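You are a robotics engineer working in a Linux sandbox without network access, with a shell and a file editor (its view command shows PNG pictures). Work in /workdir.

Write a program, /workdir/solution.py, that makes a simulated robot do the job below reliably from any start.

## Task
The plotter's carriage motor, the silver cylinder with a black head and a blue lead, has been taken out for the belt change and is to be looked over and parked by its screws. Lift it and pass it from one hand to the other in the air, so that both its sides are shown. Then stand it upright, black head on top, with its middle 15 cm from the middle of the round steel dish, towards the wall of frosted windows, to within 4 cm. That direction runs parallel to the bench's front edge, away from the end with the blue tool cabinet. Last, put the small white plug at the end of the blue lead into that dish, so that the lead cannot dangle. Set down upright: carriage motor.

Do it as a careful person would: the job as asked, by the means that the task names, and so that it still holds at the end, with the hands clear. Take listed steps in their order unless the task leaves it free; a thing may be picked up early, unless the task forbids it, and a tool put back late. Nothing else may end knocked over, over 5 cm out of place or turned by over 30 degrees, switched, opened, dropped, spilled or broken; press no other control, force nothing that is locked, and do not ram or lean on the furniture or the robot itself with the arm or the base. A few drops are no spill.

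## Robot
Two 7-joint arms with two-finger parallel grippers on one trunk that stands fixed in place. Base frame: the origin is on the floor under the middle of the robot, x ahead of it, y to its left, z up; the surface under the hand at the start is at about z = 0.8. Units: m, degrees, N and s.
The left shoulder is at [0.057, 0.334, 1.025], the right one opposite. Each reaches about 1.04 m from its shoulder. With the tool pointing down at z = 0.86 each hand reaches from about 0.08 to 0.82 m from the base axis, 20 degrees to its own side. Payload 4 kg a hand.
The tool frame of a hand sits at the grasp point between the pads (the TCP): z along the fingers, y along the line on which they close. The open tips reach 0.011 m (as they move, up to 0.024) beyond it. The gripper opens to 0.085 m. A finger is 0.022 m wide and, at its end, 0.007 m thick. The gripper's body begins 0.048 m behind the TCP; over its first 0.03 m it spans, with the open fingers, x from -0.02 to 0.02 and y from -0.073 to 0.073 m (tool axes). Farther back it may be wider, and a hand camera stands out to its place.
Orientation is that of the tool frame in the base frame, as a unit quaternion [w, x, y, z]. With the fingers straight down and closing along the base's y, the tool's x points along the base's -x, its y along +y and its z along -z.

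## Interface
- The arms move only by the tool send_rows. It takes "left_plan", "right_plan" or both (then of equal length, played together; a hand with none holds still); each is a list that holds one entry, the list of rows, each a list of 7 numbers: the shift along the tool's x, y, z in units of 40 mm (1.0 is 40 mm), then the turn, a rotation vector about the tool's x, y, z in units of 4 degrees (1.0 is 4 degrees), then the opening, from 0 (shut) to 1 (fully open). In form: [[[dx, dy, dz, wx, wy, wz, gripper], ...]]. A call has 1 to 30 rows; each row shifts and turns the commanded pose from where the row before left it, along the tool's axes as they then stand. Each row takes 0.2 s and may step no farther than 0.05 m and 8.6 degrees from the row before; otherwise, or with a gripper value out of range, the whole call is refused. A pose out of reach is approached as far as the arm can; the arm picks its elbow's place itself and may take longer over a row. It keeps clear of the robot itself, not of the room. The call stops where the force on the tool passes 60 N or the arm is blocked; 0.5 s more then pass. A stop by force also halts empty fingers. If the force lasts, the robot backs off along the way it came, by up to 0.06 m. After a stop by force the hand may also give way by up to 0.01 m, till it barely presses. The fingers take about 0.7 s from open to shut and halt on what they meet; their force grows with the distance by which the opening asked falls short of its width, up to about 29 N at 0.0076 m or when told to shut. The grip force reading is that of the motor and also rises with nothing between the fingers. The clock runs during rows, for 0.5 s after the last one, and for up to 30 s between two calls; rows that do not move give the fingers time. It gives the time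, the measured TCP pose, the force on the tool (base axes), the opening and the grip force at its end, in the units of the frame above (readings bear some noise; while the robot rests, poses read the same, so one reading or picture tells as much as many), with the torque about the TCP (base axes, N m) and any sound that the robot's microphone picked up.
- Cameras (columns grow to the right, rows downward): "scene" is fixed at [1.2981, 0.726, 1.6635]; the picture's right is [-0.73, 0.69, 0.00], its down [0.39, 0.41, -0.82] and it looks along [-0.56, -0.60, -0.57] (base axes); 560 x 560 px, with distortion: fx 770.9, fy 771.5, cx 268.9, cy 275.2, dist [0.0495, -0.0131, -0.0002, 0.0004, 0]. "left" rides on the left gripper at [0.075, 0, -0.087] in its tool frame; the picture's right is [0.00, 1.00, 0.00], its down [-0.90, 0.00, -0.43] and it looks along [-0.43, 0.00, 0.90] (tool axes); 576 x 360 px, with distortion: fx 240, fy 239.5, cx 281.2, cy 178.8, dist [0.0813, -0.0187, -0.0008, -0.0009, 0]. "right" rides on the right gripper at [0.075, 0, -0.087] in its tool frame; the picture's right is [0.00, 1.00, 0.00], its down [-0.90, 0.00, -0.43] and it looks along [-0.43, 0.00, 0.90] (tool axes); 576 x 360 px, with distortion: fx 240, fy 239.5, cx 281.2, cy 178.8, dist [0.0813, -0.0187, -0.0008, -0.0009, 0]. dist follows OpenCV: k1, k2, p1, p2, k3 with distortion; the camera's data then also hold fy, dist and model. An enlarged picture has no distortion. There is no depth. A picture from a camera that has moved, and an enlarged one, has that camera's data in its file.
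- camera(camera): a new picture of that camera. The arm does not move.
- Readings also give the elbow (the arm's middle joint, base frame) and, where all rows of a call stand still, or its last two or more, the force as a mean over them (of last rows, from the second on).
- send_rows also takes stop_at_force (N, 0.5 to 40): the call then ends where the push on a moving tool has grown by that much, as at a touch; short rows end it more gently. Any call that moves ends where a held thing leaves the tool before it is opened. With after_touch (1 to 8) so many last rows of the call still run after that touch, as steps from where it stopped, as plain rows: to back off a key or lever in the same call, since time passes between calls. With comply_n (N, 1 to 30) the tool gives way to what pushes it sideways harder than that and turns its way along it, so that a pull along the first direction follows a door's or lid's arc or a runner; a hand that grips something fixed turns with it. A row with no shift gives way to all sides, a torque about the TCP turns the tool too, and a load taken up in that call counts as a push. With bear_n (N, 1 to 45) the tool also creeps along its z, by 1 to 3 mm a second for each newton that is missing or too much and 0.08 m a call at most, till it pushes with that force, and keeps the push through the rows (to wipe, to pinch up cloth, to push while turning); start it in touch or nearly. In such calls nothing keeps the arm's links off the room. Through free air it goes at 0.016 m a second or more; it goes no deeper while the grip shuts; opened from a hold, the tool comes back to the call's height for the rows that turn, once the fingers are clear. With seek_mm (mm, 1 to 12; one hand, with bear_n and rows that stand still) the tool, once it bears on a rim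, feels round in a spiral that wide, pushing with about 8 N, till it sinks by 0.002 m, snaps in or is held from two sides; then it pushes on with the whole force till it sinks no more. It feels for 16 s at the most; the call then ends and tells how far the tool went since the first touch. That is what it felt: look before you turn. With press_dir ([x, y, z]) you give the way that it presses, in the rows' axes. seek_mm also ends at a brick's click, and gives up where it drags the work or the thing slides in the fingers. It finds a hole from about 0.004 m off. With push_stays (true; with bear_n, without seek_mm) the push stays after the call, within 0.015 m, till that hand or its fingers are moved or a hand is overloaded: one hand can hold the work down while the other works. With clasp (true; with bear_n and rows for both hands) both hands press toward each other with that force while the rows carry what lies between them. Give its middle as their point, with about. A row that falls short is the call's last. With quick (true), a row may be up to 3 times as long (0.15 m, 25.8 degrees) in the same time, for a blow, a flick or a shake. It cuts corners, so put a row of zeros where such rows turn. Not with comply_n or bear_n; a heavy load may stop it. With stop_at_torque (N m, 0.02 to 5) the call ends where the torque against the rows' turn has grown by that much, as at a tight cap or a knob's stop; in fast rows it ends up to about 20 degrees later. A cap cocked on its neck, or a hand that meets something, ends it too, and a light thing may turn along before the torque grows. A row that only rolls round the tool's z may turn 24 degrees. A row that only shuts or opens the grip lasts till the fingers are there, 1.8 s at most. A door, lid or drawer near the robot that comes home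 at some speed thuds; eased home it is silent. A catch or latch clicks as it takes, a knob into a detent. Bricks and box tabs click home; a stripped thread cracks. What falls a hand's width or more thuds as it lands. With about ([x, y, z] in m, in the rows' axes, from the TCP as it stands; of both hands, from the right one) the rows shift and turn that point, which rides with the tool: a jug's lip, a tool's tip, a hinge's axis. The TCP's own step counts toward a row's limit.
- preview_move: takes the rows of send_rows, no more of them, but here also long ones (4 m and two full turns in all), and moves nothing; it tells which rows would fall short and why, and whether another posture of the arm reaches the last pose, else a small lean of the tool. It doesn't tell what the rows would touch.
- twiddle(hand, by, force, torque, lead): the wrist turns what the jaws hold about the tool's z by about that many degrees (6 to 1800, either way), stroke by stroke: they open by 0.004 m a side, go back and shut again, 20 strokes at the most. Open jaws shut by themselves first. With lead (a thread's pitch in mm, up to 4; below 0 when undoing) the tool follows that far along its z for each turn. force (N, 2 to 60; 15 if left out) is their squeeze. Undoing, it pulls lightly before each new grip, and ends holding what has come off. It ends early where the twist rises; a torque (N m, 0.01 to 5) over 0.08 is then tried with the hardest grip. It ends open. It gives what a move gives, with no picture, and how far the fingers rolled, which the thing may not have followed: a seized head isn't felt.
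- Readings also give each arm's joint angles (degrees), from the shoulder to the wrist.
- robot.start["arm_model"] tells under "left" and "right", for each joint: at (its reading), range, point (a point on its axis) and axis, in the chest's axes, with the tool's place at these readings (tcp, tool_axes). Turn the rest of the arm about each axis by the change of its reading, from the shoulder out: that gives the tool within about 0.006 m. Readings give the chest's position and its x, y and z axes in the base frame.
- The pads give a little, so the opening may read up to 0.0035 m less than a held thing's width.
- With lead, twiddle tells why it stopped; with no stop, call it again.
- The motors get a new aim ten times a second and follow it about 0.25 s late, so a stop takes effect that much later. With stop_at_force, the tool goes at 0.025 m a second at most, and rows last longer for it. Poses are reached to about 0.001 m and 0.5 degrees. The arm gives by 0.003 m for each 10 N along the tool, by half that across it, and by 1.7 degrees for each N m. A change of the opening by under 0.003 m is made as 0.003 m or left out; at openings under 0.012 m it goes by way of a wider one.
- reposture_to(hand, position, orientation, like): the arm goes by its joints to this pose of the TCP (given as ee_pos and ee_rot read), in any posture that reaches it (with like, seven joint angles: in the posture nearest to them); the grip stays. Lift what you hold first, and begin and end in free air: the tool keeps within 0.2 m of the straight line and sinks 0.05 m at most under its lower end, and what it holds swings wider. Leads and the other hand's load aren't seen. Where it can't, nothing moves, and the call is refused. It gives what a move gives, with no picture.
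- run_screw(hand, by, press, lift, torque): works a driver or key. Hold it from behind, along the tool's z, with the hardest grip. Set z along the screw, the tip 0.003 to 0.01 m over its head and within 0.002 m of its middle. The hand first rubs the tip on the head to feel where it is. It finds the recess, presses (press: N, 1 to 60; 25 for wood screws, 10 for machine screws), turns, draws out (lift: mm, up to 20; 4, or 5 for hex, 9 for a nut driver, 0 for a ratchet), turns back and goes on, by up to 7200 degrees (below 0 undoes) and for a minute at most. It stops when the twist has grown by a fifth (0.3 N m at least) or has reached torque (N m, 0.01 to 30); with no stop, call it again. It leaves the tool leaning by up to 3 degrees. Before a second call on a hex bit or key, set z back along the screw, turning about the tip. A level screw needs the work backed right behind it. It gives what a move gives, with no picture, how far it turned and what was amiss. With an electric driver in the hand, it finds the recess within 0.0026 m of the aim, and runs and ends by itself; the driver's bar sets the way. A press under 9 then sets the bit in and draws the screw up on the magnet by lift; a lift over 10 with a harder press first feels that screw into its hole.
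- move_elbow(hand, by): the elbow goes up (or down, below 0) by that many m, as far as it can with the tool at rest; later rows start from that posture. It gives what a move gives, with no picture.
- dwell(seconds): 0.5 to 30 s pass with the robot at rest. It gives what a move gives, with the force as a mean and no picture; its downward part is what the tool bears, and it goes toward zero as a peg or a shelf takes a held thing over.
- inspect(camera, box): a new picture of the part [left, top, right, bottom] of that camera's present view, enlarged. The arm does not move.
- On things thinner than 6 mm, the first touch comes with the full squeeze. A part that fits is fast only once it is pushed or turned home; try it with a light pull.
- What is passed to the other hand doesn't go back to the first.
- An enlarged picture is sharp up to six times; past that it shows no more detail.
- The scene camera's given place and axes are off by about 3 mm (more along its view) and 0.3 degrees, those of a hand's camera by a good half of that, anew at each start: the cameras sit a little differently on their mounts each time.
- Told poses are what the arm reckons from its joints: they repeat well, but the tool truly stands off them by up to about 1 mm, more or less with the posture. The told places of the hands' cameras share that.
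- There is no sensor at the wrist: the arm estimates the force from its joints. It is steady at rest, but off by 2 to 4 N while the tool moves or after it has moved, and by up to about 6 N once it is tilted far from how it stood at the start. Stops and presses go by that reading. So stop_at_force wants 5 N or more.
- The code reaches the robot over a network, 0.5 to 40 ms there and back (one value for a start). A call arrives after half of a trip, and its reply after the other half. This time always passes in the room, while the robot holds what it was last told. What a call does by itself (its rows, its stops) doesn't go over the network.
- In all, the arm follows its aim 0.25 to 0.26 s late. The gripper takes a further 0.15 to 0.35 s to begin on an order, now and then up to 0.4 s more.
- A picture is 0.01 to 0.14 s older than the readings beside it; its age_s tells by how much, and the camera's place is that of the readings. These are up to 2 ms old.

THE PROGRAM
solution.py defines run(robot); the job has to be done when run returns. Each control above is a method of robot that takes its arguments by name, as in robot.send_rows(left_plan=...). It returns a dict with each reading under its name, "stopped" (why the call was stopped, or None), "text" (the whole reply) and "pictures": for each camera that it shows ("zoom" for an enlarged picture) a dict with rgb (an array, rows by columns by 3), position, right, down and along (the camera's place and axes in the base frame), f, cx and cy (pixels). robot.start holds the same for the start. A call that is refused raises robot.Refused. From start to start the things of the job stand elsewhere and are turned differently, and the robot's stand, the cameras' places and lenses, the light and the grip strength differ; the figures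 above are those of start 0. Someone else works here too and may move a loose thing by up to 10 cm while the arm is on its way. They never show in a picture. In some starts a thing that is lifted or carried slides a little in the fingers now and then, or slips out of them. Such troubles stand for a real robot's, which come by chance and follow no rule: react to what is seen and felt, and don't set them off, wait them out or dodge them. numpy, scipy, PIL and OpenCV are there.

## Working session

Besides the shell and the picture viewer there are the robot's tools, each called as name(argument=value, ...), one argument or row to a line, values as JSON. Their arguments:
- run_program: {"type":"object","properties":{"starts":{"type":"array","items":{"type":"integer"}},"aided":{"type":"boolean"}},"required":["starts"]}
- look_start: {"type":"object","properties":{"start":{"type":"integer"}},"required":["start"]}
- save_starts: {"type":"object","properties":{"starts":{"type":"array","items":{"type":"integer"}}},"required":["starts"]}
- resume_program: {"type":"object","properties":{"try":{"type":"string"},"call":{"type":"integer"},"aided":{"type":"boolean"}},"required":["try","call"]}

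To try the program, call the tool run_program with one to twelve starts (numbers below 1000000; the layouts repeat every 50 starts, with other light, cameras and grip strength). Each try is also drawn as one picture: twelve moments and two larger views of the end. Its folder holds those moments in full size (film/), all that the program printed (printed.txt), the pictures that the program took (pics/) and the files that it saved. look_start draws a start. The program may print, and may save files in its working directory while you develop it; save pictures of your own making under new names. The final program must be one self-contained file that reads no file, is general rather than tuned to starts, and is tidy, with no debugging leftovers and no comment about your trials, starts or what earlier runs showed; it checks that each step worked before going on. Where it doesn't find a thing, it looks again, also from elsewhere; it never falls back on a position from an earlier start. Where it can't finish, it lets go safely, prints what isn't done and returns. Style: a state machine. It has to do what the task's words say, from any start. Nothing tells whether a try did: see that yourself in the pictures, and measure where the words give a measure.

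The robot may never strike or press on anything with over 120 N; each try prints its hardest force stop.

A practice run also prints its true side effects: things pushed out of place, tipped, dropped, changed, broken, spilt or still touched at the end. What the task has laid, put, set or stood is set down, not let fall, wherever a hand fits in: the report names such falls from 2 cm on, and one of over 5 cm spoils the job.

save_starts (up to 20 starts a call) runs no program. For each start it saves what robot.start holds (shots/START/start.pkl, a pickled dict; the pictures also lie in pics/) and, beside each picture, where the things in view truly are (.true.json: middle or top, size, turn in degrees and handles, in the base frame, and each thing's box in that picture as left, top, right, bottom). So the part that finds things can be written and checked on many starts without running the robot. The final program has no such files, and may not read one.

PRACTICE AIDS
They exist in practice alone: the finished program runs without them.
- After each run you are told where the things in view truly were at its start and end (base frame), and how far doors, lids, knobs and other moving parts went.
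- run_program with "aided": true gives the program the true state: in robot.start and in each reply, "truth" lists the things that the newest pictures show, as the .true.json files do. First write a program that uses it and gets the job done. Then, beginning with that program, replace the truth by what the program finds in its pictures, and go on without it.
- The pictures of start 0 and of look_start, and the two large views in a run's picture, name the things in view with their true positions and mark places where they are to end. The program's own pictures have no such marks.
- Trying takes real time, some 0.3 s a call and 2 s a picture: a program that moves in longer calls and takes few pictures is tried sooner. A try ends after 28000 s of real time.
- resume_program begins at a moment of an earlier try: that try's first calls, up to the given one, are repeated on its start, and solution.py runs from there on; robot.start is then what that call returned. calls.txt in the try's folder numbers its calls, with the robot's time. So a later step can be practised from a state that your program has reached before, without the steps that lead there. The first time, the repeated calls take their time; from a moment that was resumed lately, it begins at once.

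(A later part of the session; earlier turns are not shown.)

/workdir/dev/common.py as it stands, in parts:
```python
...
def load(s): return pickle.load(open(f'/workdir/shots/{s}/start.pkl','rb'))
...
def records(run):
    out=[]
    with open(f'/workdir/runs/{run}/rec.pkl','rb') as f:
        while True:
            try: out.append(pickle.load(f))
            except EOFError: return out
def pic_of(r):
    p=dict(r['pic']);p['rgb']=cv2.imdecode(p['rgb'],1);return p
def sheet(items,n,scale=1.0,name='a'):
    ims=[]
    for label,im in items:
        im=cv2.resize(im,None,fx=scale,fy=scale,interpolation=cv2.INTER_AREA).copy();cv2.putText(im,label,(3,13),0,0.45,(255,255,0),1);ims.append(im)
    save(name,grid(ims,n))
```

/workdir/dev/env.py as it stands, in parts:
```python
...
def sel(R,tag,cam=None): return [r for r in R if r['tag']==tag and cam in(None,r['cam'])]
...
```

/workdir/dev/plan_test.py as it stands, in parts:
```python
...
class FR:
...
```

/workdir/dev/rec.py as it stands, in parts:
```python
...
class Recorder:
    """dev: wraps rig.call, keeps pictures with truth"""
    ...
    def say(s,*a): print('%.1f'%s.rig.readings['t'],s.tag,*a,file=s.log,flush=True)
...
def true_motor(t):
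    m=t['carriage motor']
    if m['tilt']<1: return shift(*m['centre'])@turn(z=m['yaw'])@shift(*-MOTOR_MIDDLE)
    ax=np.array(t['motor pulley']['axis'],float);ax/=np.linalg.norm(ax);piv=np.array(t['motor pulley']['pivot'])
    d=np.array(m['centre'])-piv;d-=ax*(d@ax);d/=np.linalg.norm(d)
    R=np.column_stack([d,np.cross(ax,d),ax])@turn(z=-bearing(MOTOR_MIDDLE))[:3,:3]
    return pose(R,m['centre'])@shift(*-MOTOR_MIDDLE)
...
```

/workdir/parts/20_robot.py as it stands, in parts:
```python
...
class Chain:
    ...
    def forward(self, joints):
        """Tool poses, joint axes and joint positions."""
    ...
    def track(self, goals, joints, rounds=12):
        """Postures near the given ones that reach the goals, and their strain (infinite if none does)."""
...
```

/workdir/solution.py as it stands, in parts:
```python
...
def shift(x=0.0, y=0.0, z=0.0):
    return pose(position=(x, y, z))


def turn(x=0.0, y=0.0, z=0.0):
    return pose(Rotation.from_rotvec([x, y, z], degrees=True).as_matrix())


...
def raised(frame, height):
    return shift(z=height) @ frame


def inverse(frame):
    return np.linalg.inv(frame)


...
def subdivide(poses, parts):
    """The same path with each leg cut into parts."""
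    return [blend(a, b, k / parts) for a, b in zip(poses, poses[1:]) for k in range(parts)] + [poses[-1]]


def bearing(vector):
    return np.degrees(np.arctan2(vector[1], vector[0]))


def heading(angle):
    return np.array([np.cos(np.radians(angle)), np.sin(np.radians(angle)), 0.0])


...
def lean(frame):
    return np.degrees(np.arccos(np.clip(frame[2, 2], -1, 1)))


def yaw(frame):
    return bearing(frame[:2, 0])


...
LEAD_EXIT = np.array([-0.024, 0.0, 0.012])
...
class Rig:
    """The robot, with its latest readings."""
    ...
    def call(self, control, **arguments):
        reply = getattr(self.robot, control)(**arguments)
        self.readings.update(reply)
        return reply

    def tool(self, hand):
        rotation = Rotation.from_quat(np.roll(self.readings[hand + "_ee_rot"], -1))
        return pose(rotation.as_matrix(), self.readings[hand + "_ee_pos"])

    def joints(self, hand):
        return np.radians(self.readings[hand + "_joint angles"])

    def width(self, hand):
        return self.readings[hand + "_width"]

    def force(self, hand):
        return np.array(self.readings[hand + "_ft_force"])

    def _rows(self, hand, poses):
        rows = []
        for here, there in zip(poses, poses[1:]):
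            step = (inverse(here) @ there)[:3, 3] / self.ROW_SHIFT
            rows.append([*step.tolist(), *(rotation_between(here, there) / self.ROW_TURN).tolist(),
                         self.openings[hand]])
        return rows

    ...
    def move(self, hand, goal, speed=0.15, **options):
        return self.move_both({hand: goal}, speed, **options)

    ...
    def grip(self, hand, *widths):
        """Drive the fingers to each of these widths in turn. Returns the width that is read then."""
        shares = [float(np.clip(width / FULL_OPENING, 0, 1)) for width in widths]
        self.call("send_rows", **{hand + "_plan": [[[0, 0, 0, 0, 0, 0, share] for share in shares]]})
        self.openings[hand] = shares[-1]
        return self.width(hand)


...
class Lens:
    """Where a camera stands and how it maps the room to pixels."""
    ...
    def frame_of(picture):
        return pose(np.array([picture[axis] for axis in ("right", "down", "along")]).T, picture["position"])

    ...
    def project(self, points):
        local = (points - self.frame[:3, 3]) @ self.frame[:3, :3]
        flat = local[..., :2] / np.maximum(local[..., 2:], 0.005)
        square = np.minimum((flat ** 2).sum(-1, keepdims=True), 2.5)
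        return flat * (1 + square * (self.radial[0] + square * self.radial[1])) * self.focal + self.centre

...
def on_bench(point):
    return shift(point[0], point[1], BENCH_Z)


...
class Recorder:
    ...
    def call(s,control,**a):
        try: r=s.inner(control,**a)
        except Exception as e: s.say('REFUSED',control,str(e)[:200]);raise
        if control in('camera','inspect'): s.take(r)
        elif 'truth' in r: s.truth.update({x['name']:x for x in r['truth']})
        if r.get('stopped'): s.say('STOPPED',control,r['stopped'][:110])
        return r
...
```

View /workdir/view/a.png

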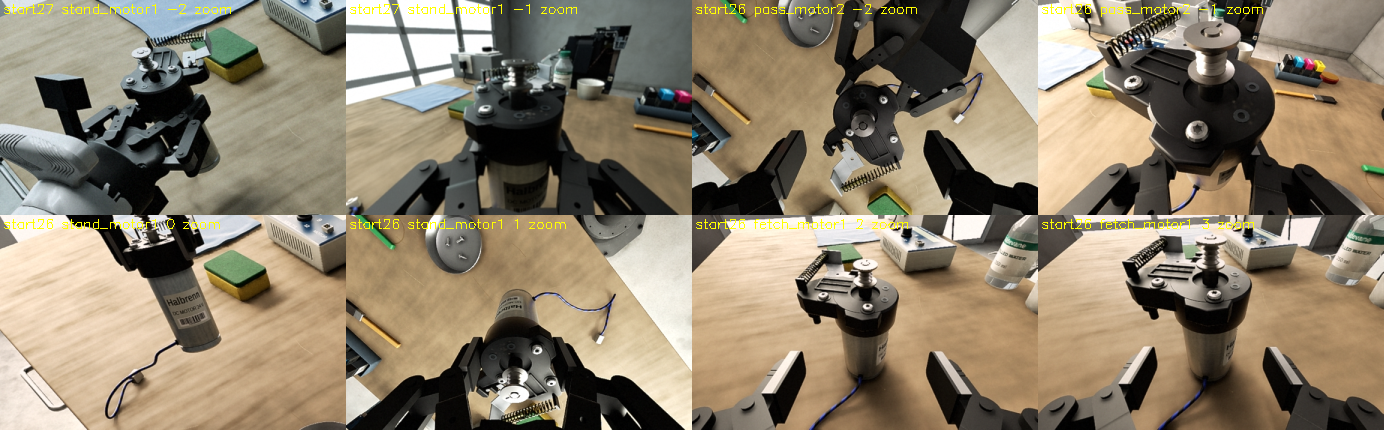

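```bash
cd /workdir/dev && sed -n 78,93p ../runs/015_start26/calls.txt | tr '\n' ';'; cat > probe.py <<'EOF'

def run(robot):
    S=robot.start;print(S.get('text','')[:420])
    print({k:np.round(S[k],3).tolist() for k in S if k.startswith('right_') or k=='left_width'})
EOF
cat ../parts/*.py probe.py > ../solution.py
```

```text
78 152.0 s reposture_to;79 155.0 s send_rows;80 155.0 s inspect;81 155.1 s inspect;82 156.8 s send_rows;83 158.1 s send_rows;84 158.1 s inspect;85 158.2 s inspect;86 159.9 s send_rows;87 161.8 s send_rows;88 163.7 s send_rows;89 165.6 s send_rows;90 166.7 s send_rows;91 168.7 s send_rows;92 186.5 s reposture_to;93 187.6 s send_rows;
```

resume_program(
  try="015_start26",
  call=90,
)

```text
start 26: the program ran to its end; ended at 167 s after 0 calls; force stops 0; side effects: motor is still touched; picture: runs/016_start26/film.png
truly, at the start (base frame, m): carriage motor middle [0.699, 0.03, 0.859], turned 64.0 degrees; service bench top [0.72, 0.02, 0.8], turned -90.0 degrees; motor lead plug middle [0.779, -0.16, 0.806], turned -116.0 degrees; steel parts dish middle [0.58, -0.13, 0.813], turned -90.0 degrees; cover screw middle [0.57, -0.133, 0.807], turned -135.0 degrees; cover screw middle [0.59, -0.149, 0.807], turned 100.0 degrees; cover screw middle [0.589, -0.108, 0.807], turned -130.0 degrees; star screwdriver middle [0.534, -0.4, 0.813], turned -90.0 degrees; foam swab middle [0.695, -0.292, 0.806], turned -87.0 degrees; rear mount screw middle [0.674, 0.016, 0.908], turned 64.0 degrees; motor lead middle [0.682, -0.088, 0.803]; motor pulley middle [0.708, 0.014, 0.92], turned to -0.0 degrees (shut 0.0, open 360.0); tension spring middle [0.671, 0.059, 0.912], turned 64.0 degrees; right mount screw middle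 [0.709, 0.034, 0.908], turned 64.0 degrees; felt oiler middle [0.678, -0.455, 0.807], turned -87.0 degrees; right bench drawer middle [0.559, -0.401, 0.691], slid to 0.0 (shut 0.0, open 0.33)
truly, at the end (base frame, m): carriage motor middle [0.574, 0.065, 0.954], turned -14.0 degrees; service bench top [0.72, 0.02, 0.8], turned -90.0 degrees; motor lead plug middle [0.487, 0.202, 0.806], turned 14.0 degrees; steel parts dish middle [0.58, -0.13, 0.813], turned -90.0 degrees; motor pulley middle [0.551, 0.059, 1.013], turned to 0.0 degrees (shut 0.0, open 360.0); right mount screw middle [0.571, 0.06, 1.004], turned -14.0 degrees; left mount screw middle [0.53, 0.057, 0.997], turned -14.0 degrees; rear mount screw middle [0.547, 0.091, 0.997], turned -14.0 degrees; tension spring middle [0.587, 0.104, 1.008], turned -14.0 degrees; motor lead middle [0.473, 0.133, 0.841]; cover screw middle [0.589, -0.108, 0.807], turned -130.0 degrees; cover screw middle [0.57, -0.133, 0.807], turned -135.0 degrees; cover screw middle [0.59, -0.149, 0.807], turned 100.0 degrees; middle bench drawer middle [0.56, 0.02, 0.691], slid to 0.0 (shut 0.0, open 0.33); sponge middle [0.735, 0.3, 0.816]; foam swab middle [0.695, -0.292, 0.806], turned -87.0 degrees
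truly, parts that move: motor pulley turns from 0 (shut) to 360 (open) degrees: -0 at the start, -0 to -0 on the way, 0 at the end; right bench drawer slides from 0 (shut) to 330 (open) mm: 0 at the start, 0 to 0 on the way, 0 at the end; volts dial turns from 0 (shut) to 240 (open) degrees: 0 at the start, 0 to 0 on the way, 0 at the end; middle bench drawer slides from 0 (shut) to 330 (open) mm: 0 at the start, 0 to 0 on the way, 0 at the end; tester power switch turns from -12 (shut) to 12 (open) degrees: -12 at the start, -12 to -12 on the way, -12 at the end
t: 166.7
left_ee_pos: [0.5513, 0.0581, 0.9977]
left_ee_rot: [-0.039, -0.394, 0.91, -0.121]
left_ft_force: [-0.6, 1.2, 1.6]
left_ft_torque: [-0.17, -0.16, 0.07]
left_width: 0.0592
left_gripper_force: 28.3
left_joint angles: [9.9, 33.1, -20.8, 74.2, -1.3, 66.5, 106.8]
left_elbow: [0.286, 0.297, 1.3779]
right_ee_pos: [0.5461, 0.0495, 0.9425]
right_ee_rot: [-0.018, 0.795, 0.125, 0.593]
right_ft_force: [4.9, 1.0, 3.0]
rig
{'left_width': 0.059, 'right_ee_pos': [0.546, 0.05, 0.942], 'right_ee_rot': [-0.018, 0.795, 0.125, 0.593], 'right_ft_force': [4.9, 1.0, 3.0], 'right_ft_torque': [-0.17, 0.53, 0.1], 'right_width': 0.068, 'right_gripper_force': 0.0, 'right_joint angles': [98.8, 116.3, 123.5, 121.4, 56.9, -61.4, -154.0], 'right_elbow': [0.018, 0.043, 0.834]}
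```

```bash
cd /workdir && grep "fetch_motor2" runs/015_start26/log.txt | cut -c1-120; ls runs/015_start26/film; python - <<'EOF'
import cv2,glob,numpy as np
f=sorted(glob.glob('/workdir/runs/015_start26/film/*'));ims=[cv2.resize(cv2.imread(x),None,fx=.55,fy=.55,interpolation=cv2.INTER_AREA) for x in f[3:7]]
cv2.imwrite('/workdir/view/a.png',np.hstack(ims));print(f[3:7])
EOF
```

```text
88.2 fetch_motor2   PLAN motor_pick 2.0 right az29 p27
116.2 fetch_motor2    fit_resting_motor 0.41 [708, 14, 800] y63 t0 err(1,1,0 t0 y-1)
118.2 fetch_motor2    fit_resting_motor 0.36 [708, 15, 800] y62 t0 err(1,1,0 t0 y-1)
120.0 fetch_motor2    fit_resting_motor 0.31 [708, 15, 800] y61 t0 err(1,1,0 t0 y-2)
121.6 fetch_motor2    fit_resting_motor 0.31 [708, 14, 800] y60 t0 err(1,1,0 t0 y-3)
124.2 fetch_motor2    fit_resting_motor 0.40 [708, 13, 800] y60 t0 err(0,-0,0 t0 y-4)
128.6 fetch_motor2 -> CARRY_MOTOR cpu 8 w 0.0853 0.0473 true M [707, 14, 899] y64 t0 P [0.779, -0.16, 0.807]
00_0s.png
01_11s.png
02_45s.png
03_60s.png
04_77s.png
05_113s.png
06_147s.png
07_187s.png
08_209s.png
09_238s.png
10_289s.png
11_327s.png
['/workdir/runs/015_start26/film/03_60s.png', '/workdir/runs/015_start26/film/04_77s.png', '/workdir/runs/015_start26/film/05_113s.png', '/workdir/runs/015_start26/film/06_147s.png']
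```

View /workdir/view/a.png

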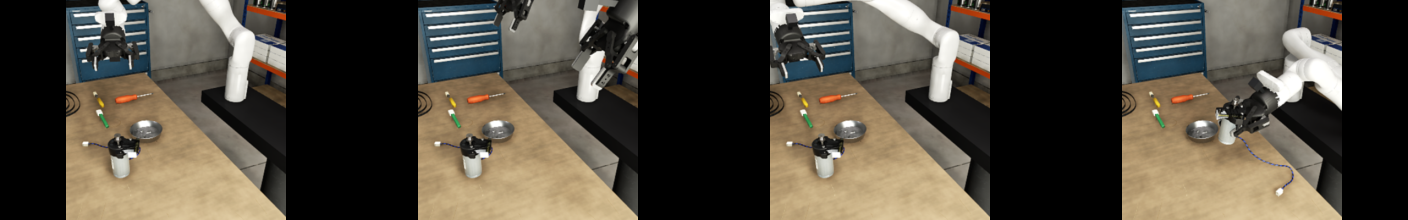

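```bash
cd /workdir/dev && grep " 12[4-9]\.\| 13[0-9]\.\| 14[0-7]\." ../runs/015_start26/calls.txt | tr '\n' ';'; cat > probe.py <<'EOF'

def run(robot):
    import pickle
    rig=Rig.__new__(Rig);rig.robot=robot;rig.readings=dict(pickle.load(open('/workdir/shots/26/start.pkl','rb'))) if False else dict(robot.start);rig.openings={'left':1.0,'right':0.0}
    f=open('log.txt','w');P=lambda *a:print(*a,file=f,flush=True);h='right'
    P(list(robot.start))
    M=shift(.707,.014,.9)@turn(z=64);H=inverse(M)@rig.tool(h);spot=np.array([.58,.02,.8])
    top=raised(M,.23);over=on_bench(spot+.195*heading(112))@turn(z=-15)@shift(*-2*LEAD_EXIT[:2]);end=shift(.562,.065,.9)@turn(z=-15)
    path=[M,top,raised(over,.33),raised(over,.24),end]
    J=lambda:P(np.round(np.degrees(rig.joints(h))).astype(int).tolist(),rig.readings[h+'_elbow'],np.round(rig.tool(h)[:3,3],3).tolist())
    J()
    r=robot.preview_move(right_plan=[rig._rows(h,[m@H for m in path])]);P(list(r),r['text'][:500])
    for m in subdivide(path,4)[1:]:
        rig.move(h,m@H,.1);J()
    r=rig.call('move_elbow',hand=h,by=0.5);P(r['stopped']);J()
    r=rig.call('move_elbow',hand=h,by=0.5);P(r['stopped']);J()
EOF
cat ../parts/*.py probe.py > ../solution.py
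```

```text
61 124.2 s send_rows;62 124.2 s inspect;63 126.3 s send_rows;64 128.6 s send_rows;65 128.7 s inspect;66 128.7 s inspect;67 133.0 s send_rows;68 139.7 s send_rows;69 141.4 s send_rows;70 144.4 s send_rows;71 144.4 s inspect;72 144.5 s inspect;73 144.8 s inspect;74 144.9 s inspect;75 147.5 s send_rows;76 147.5 s inspect;77 147.5 s inspect;
```

resume_program(
  try="015_start26",
  call=64,
)

```text
start 26: the program crashed; ended at 156 s after 18 calls; force stops 0; side effects: motor is still touched; picture: runs/017_start26/film.png
truly, at the start (base frame, m): carriage motor middle [0.699, 0.03, 0.859], turned 64.0 degrees; service bench top [0.72, 0.02, 0.8], turned -90.0 degrees; motor lead plug middle [0.779, -0.16, 0.806], turned -116.0 degrees; steel parts dish middle [0.58, -0.13, 0.813], turned -90.0 degrees; cover screw middle [0.57, -0.133, 0.807], turned -135.0 degrees; cover screw middle [0.59, -0.149, 0.807], turned 100.0 degrees; cover screw middle [0.589, -0.108, 0.807], turned -130.0 degrees; star screwdriver middle [0.534, -0.4, 0.813], turned -90.0 degrees; foam swab middle [0.695, -0.292, 0.806], turned -87.0 degrees; rear mount screw middle [0.674, 0.016, 0.908], turned 64.0 degrees; motor lead middle [0.682, -0.088, 0.803]; motor pulley middle [0.708, 0.014, 0.92], turned to -0.0 degrees (shut 0.0, open 360.0); tension spring middle [0.671, 0.059, 0.912], turned 64.0 degrees; right mount screw middle [0.709, 0.034, 0.908], turned 64.0 degrees; felt oiler middle [0.678, -0.455, 0.807], turned -87.0 degrees; right bench drawer middle [0.559, -0.401, 0.691], slid to 0.0 (shut 0.0, open 0.33)
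truly, at the end (base frame, m): carriage motor middle [0.576, 0.075, 0.945], turned -14.0 degrees; service bench top [0.72, 0.02, 0.8], turned -90.0 degrees; motor lead plug middle [0.485, 0.202, 0.807], turned 119.0 degrees; steel parts dish middle [0.58, -0.13, 0.813], turned -90.0 degrees; left mount screw middle [0.541, 0.064, 0.994], turned -14.0 degrees; right mount screw middle [0.583, 0.067, 0.994], turned -14.0 degrees; rear mount screw middle [0.557, 0.098, 0.994], turned -14.0 degrees; motor pulley middle [0.564, 0.064, 1.006], turned to -0.0 degrees (shut 0.0, open 360.0); tension spring middle [0.599, 0.11, 0.998], turned -14.0 degrees; motor lead middle [0.475, 0.143, 0.846]; cover screw middle [0.589, -0.108, 0.807], turned -130.0 degrees; cover screw middle [0.57, -0.133, 0.807], turned -135.0 degrees; middle bench drawer middle [0.56, 0.02, 0.691], slid to 0.0 (shut 0.0, open 0.33); cover screw middle [0.59, -0.149, 0.807], turned 100.0 degrees; sponge middle [0.735, 0.3, 0.816]; foam swab middle [0.695, -0.292, 0.806], turned -87.0 degrees
truly, parts that move: motor pulley turns from 0 (shut) to 360 (open) degrees: -0 at the start, -0 to -0 on the way, -0 at the end; right bench drawer slides from 0 (shut) to 330 (open) mm: 0 at the start, 0 to 0 on the way, 0 at the end; volts dial turns from 0 (shut) to 240 (open) degrees: 0 at the start, 0 to 0 on the way, 0 at the end; middle bench drawer slides from 0 (shut) to 330 (open) mm: 0 at the start, 0 to 0 on the way, 0 at the end; tester power switch turns from -12 (shut) to 12 (open) degrees: -12 at the start, -12 to -12 on the way, -12 at the end
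Traceback (most recent call last):
  File "solution.py", line 1446, in run
    r=rig.call('move_elbow',hand=h,by=0.5);P(r['stopped']);J()
  File "solution.py", line 282, in call
    reply = getattr(self.robot, control)(**arguments)
Refused: 0.5 is not a number from -0.4 to 0.4
```

```bash
cd /workdir && cat runs/017_start26/log.txt | cut -c1-700
```

```text
['stopped', 'text', 't', 'left_ee_pos', 'left_ee_rot', 'left_ft_force', 'left_ft_torque', 'left_width', 'left_gripper_force', 'left_joint angles', 'left_elbow', 'right_ee_pos', 'right_ee_rot', 'right_ft_force', 'right_ft_torque', 'right_width', 'right_gripper_force', 'right_joint angles', 'right_elbow', "right joints allow a turn about the tool's z of", 'chest position', 'chest axes', 'pictures', 'arm_model']
[3, 64, -6, 52, 118, -73, -69] [0.437, -0.3132, 1.2101] [0.708, 0.01, 0.934]
['stopped', 'text', 'right hand would fall short', 'pictures'] right hand would fall short: row 2, 3, 4 (row 2: the arm would meet the robot's body; short by 0.034 m and 11.0 degrees; another posture of the arm reaches the last pose)
[3, 60, -7, 49, 120, -76, -75] [0.4241, -0.3158, 1.235] [0.708, 0.009, 0.992]
[4, 57, -5, 45, 120, -80, -82] [0.413, -0.3131, 1.253] [0.708, 0.009, 1.05]
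[4, 56, -4, 37, 120, -84, -90] [0.4069, -0.3089, 1.2619] [0.709, 0.01, 1.107]
[5, 56, -3, 25, 120, -90, -99] [0.4091, -0.3059, 1.2591] [0.708, 0.01, 1.165]
[11, 34, -4, 70, 116, -56, -92] [0.2889, -0.292, 1.3761] [0.668, 0.052, 1.164]
[26, 22, -2, 88, 112, -23, -101] [0.2041, -0.2661, 1.4149] [0.628, 0.097, 1.165]
[82, 25, 51, 92, 132, -10, -149] [0.093, -0.1479, 1.4029] [0.589, 0.142, 1.164]
[96, 76, 126, 80, 95, -64, -175] [0.0298, 0.0789, 1.122] [0.551, 0.185, 1.164]
[96, 80, 128, 81, 92, -66, -176] [0.0351, 0.084, 1.097] [0.549, 0.185, 1.148]
[98, 81, 124, 84, 93, -61, -176] [0.0201, 0.085, 1.086] [0.549, 0.186, 1.119]
[98, 82, 123, 86, 92, -60, -175] [0.0162, 0.0859, 1.074] [0.549, 0.186, 1.097]
[99, 84, 121, 88, 90, -58, -175] [0.0109, 0.0871, 1.06] [0.55, 0.187, 1.075]
[99, 89, 121, 97, 82, -58, -167] [0.0071, 0.088, 1.0261] [0.551, 0.155, 1.039]
[100, 92, 118, 104, 76, -57, -161] [0.004, 0.0871, 1.0029] [0.554, 0.124, 1.005]
[99, 95, 115, 110, 69, -57, -154] [0.0062, 0.085, 0.98] [0.556, 0.094, 0.97]
[99, 99, 113, 116, 62, -59, -149] [0.0111, 0.082, 0.9519] [0.557, 0.063, 0.935]
```

```bash
cd /workdir/dev && cat > e12.py <<'EOF'
from plan_test import *
rig=Rig(FR(load(26)));c=rig.chains['right']
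import re
J=np.radians([eval(l.split(']')[0]+']') for l in open('../runs/017_start26/log.txt') if re.match(r'\[-?\d',l)])
G=c.forward(J)[0];G=[G[i] for i in (0,4,8,12,16)]
np.set_printoptions(precision=0)
for name,pull,parts,rounds in(('old',c.PULL,2,12),('fine',c.PULL,8,4),('nopull',c.PULL*0,8,4),('nopull4',c.PULL*0,4,5),('elbow',np.array([0,0,.02,0,0,0,0])**2,8,4),('weak',np.array([0,0,.007,0,0,0,0])**2,8,4)):
    c.PULL=pull;j=J[:1];out=[]
    for k,g in enumerate(subdivide(G,parts)[1:],1):
        j,s=c.track(g[None],j,rounds)
        if k/parts in(1.5,2,4): out.append('%s %.1f'%(np.degrees(j[0]).astype(int).tolist(),s[0]))
    print(name,*out)
print(np.degrees(J[[6,8,16]]).astype(int).tolist())
EOF
python e12.py
```

```text
old [22, 22, -6, 88, 111, -21, -98] 0.0 [57, 28, -8, 78, 72, 50, -88] 0.0 [43, 39, -17, 113, 119, 53, -145] 0.0
fine [22, 22, -6, 88, 111, -21, -98] 0.0 [57, 28, -8, 78, 72, 50, -88] 0.0 [43, 39, -16, 113, 119, 52, -145] 0.0
nopull [25, 21, -1, 88, 112, -23, -100] 0.0 [102, 59, 101, 80, 121, -41, -172] inf [101, 87, 101, 116, 61, -45, -139] 0.9
nopull4 [25, 21, -2, 88, 112, -23, -100] 0.0 [70, 27, 11, 78, 62, 43, -85] 0.0 [70, 39, 21, 115, 125, 33, -164] 0.3
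elbow [17, 22, -14, 87, 120, -19, -105] 0.0 [100, 42, 72, 80, 172, -27, -172] inf [45, 39, -14, 114, 120, 52, -147] 0.0
weak [18, 22, -12, 87, 119, -20, -104] 0.0 [103, 54, 93, 80, 133, -35, -172] inf [69, 38, 19, 114, 124, 35, -162] 0.3
[[26, 22, -2, 88, 112, -23, -101], [96, 76, 126, 80, 95, -64, -175], [99, 99, 113, 116, 62, -59, -149]]
```

```bash
cd /workdir/dev && grep " 7[89]\.\| 8[0-9]\." ../runs/015_start27/calls.txt | tr '\n' ';'; cat > probe.py <<'EOF'

def run(robot):
    rig=Rig(robot);rig.openings={'left':0.0,'right':1.0};rec=Recorder(rig);h='left'
    def snap(tag):
        rec.tag=tag;rig.call('inspect',camera='scene',box=BOX);M=true_motor(rec.truth);rec.say(np.round(M[:3,3]*1000,1),'%.0f %.1f'%(yaw(M),lean(M)),np.round((inverse(M)@rig.tool(h))[:3,3]*1000,1),rig.force(h),rig.width(h))
    p=rig.call('camera',camera='scene')['pictures']['scene'];c=Lens(Lens.frame_of(p),p).project(np.array([.5,.06,.86]));BOX=[int(c[0]-80),int(c[1]-70),int(c[0]+80),int(c[1]+70)]
    snap('s');w=rig.width(h);T=rig.tool(h)
    rig.grip(h,*(w+m for m in(.002,.002,.002)));snap('s')
    rig.grip(h,*(w+m for m in(.008,.014,.02)));snap('s')
    for k in range(1,6):
        rig.move(h,shift(*-0.015*k*heading(bearing(T[:3,2])))@T,.06);snap('s')
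EOF
cat ../parts/*.py rec.py probe.py > ../solution.py
```

```text
44 78.1 s send_rows;45 78.2 s inspect;46 78.2 s inspect;47 80.0 s send_rows;48 81.5 s send_rows;49 83.3 s send_rows;50 84.4 s send_rows;51 86.7 s send_rows;52 89.5 s send_rows;
```

resume_program(
  try="015_start27",
  call=50,
  aided=true,
)

```text
start 27: the program ran to its end; ended at 94 s after 16 calls; force stops 0; side effects: motor is still touched; picture: runs/018_start27/film.png
truly, at the start (base frame, m): carriage motor middle [0.729, -0.022, 0.859], turned -90.0 degrees; service bench top [0.67, 0.07, 0.8], turned -90.0 degrees; motor lead plug middle [0.572, 0.112, 0.806], turned 90.0 degrees; steel parts dish middle [0.53, -0.08, 0.813], turned -90.0 degrees; cover screw middle [0.52, -0.083, 0.807], turned -135.0 degrees; cover screw middle [0.54, -0.099, 0.807], turned 100.0 degrees; cover screw middle [0.539, -0.058, 0.807], turned -130.0 degrees; star screwdriver middle [0.484, -0.35, 0.813], turned -90.0 degrees; foam swab middle [0.645, -0.242, 0.806], turned -87.0 degrees; motor pulley middle [0.714, -0.012, 0.92], turned to -0.0 degrees (shut 0.0, open 360.0); left mount screw middle [0.708, 0.01, 0.908], turned -90.0 degrees; sponge middle [0.685, 0.35, 0.816]; felt oiler middle [0.628, -0.405, 0.807], turned -87.0 degrees; tension spring middle [0.767, -0.036, 0.912], turned -90.0 degrees; rear mount screw middle [0.745, 0.002, 0.908], turned -90.0 degrees; motor lead middle [0.691, 0.091, 0.803]
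truly, at the end (base frame, m): carriage motor middle [0.472, 0.076, 0.861], turned 50.0 degrees; service bench top [0.67, 0.07, 0.8], turned -90.0 degrees; motor lead plug middle [0.425, 0.277, 0.807], turned -19.0 degrees; steel parts dish middle [0.53, -0.08, 0.813], turned -90.0 degrees; left mount screw middle [0.469, 0.037, 0.909], turned 50.0 degrees; rear mount screw middle [0.446, 0.067, 0.911], turned 50.0 degrees; motor pulley middle [0.479, 0.057, 0.921], turned to -0.0 degrees (shut 0.0, open 360.0); right mount screw middle [0.485, 0.076, 0.909], turned 50.0 degrees; tension spring middle [0.453, 0.109, 0.916], turned 50.0 degrees; motor lead middle [0.424, 0.141, 0.804]; cover screw middle [0.539, -0.058, 0.807], turned -130.0 degrees; cover screw middle [0.52, -0.083, 0.807], turned -135.0 degrees; cover screw middle [0.54, -0.099, 0.807], turned 100.0 degrees; middle bench drawer middle [0.51, 0.07, 0.691], slid to 0.0 (shut 0.0, open 0.33); foam swab middle [0.645, -0.242, 0.806], turned -87.0 degrees; star screwdriver middle [0.484, -0.35, 0.813], turned -90.0 degrees
truly, parts that move: motor pulley turns from 0 (shut) to 360 (open) degrees: -0 at the start, -0 to -0 on the way, -0 at the end; volts dial turns from 0 (shut) to 240 (open) degrees: 0 at the start, 0 to 0 on the way, 0 at the end; middle bench drawer slides from 0 (shut) to 330 (open) mm: 0 at the start, 0 to 0 on the way, 0 at the end; right bench drawer slides from 0 (shut) to 330 (open) mm: 0 at the start, 0 to 0 on the way, 0 at the end
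```

```bash
cd /workdir && cat runs/018_start27/log.txt | cut -c1-140; cd dev; python - <<'EOF'
from env import *
R=sel(records('018_start27'),'s');sheet([(str(i),pic_of(r)['rgb']) for i,r in enumerate(R)][:8],4,0.62)
EOF
```

```text
84.4 s [520.2  70.7 800.7] -30 2.9 [ 0.3  0.7 69.5] [-0.6  2.  -5. ] 0.0467
86.1 s [517.1  72.3 801.2] -25 3.3 [ 2.  -0.5 69.4] [-1.   1.8 -2.6] 0.0516
87.7 s [513.9  76.1 799.9] -21 1.8 [ 8.5 -3.6 69.5] [-0.9  1.5 -5.6] 0.0673
89.0 s [506.1  75.7 801.4] -10 4.0 [  3.  -10.3  69.8] [ 0.   4.9 -2.7] 0.0673
90.4 s [500.1  70.6 801.3] 5 4.2 [ -7.4 -14.3  70.1] [-0.2  3.9 -3.7] 0.0673
91.8 s [493.4  67.1 801.3] 25 3.3 [-19.8 -12.4  69.3] [-0.2  4.4 -1.7] 0.0676
93.1 s [484.3  64.2 801.3] 42 3.2 [-29.6  -7.1  69.3] [-0.2  4.8 -4.6] 0.0673
94.5 s [473.2  60.  801.4] 50 3.3 [-35.5  -4.2  68.4] [ 0.   4.4 -4.5] 0.0673
```

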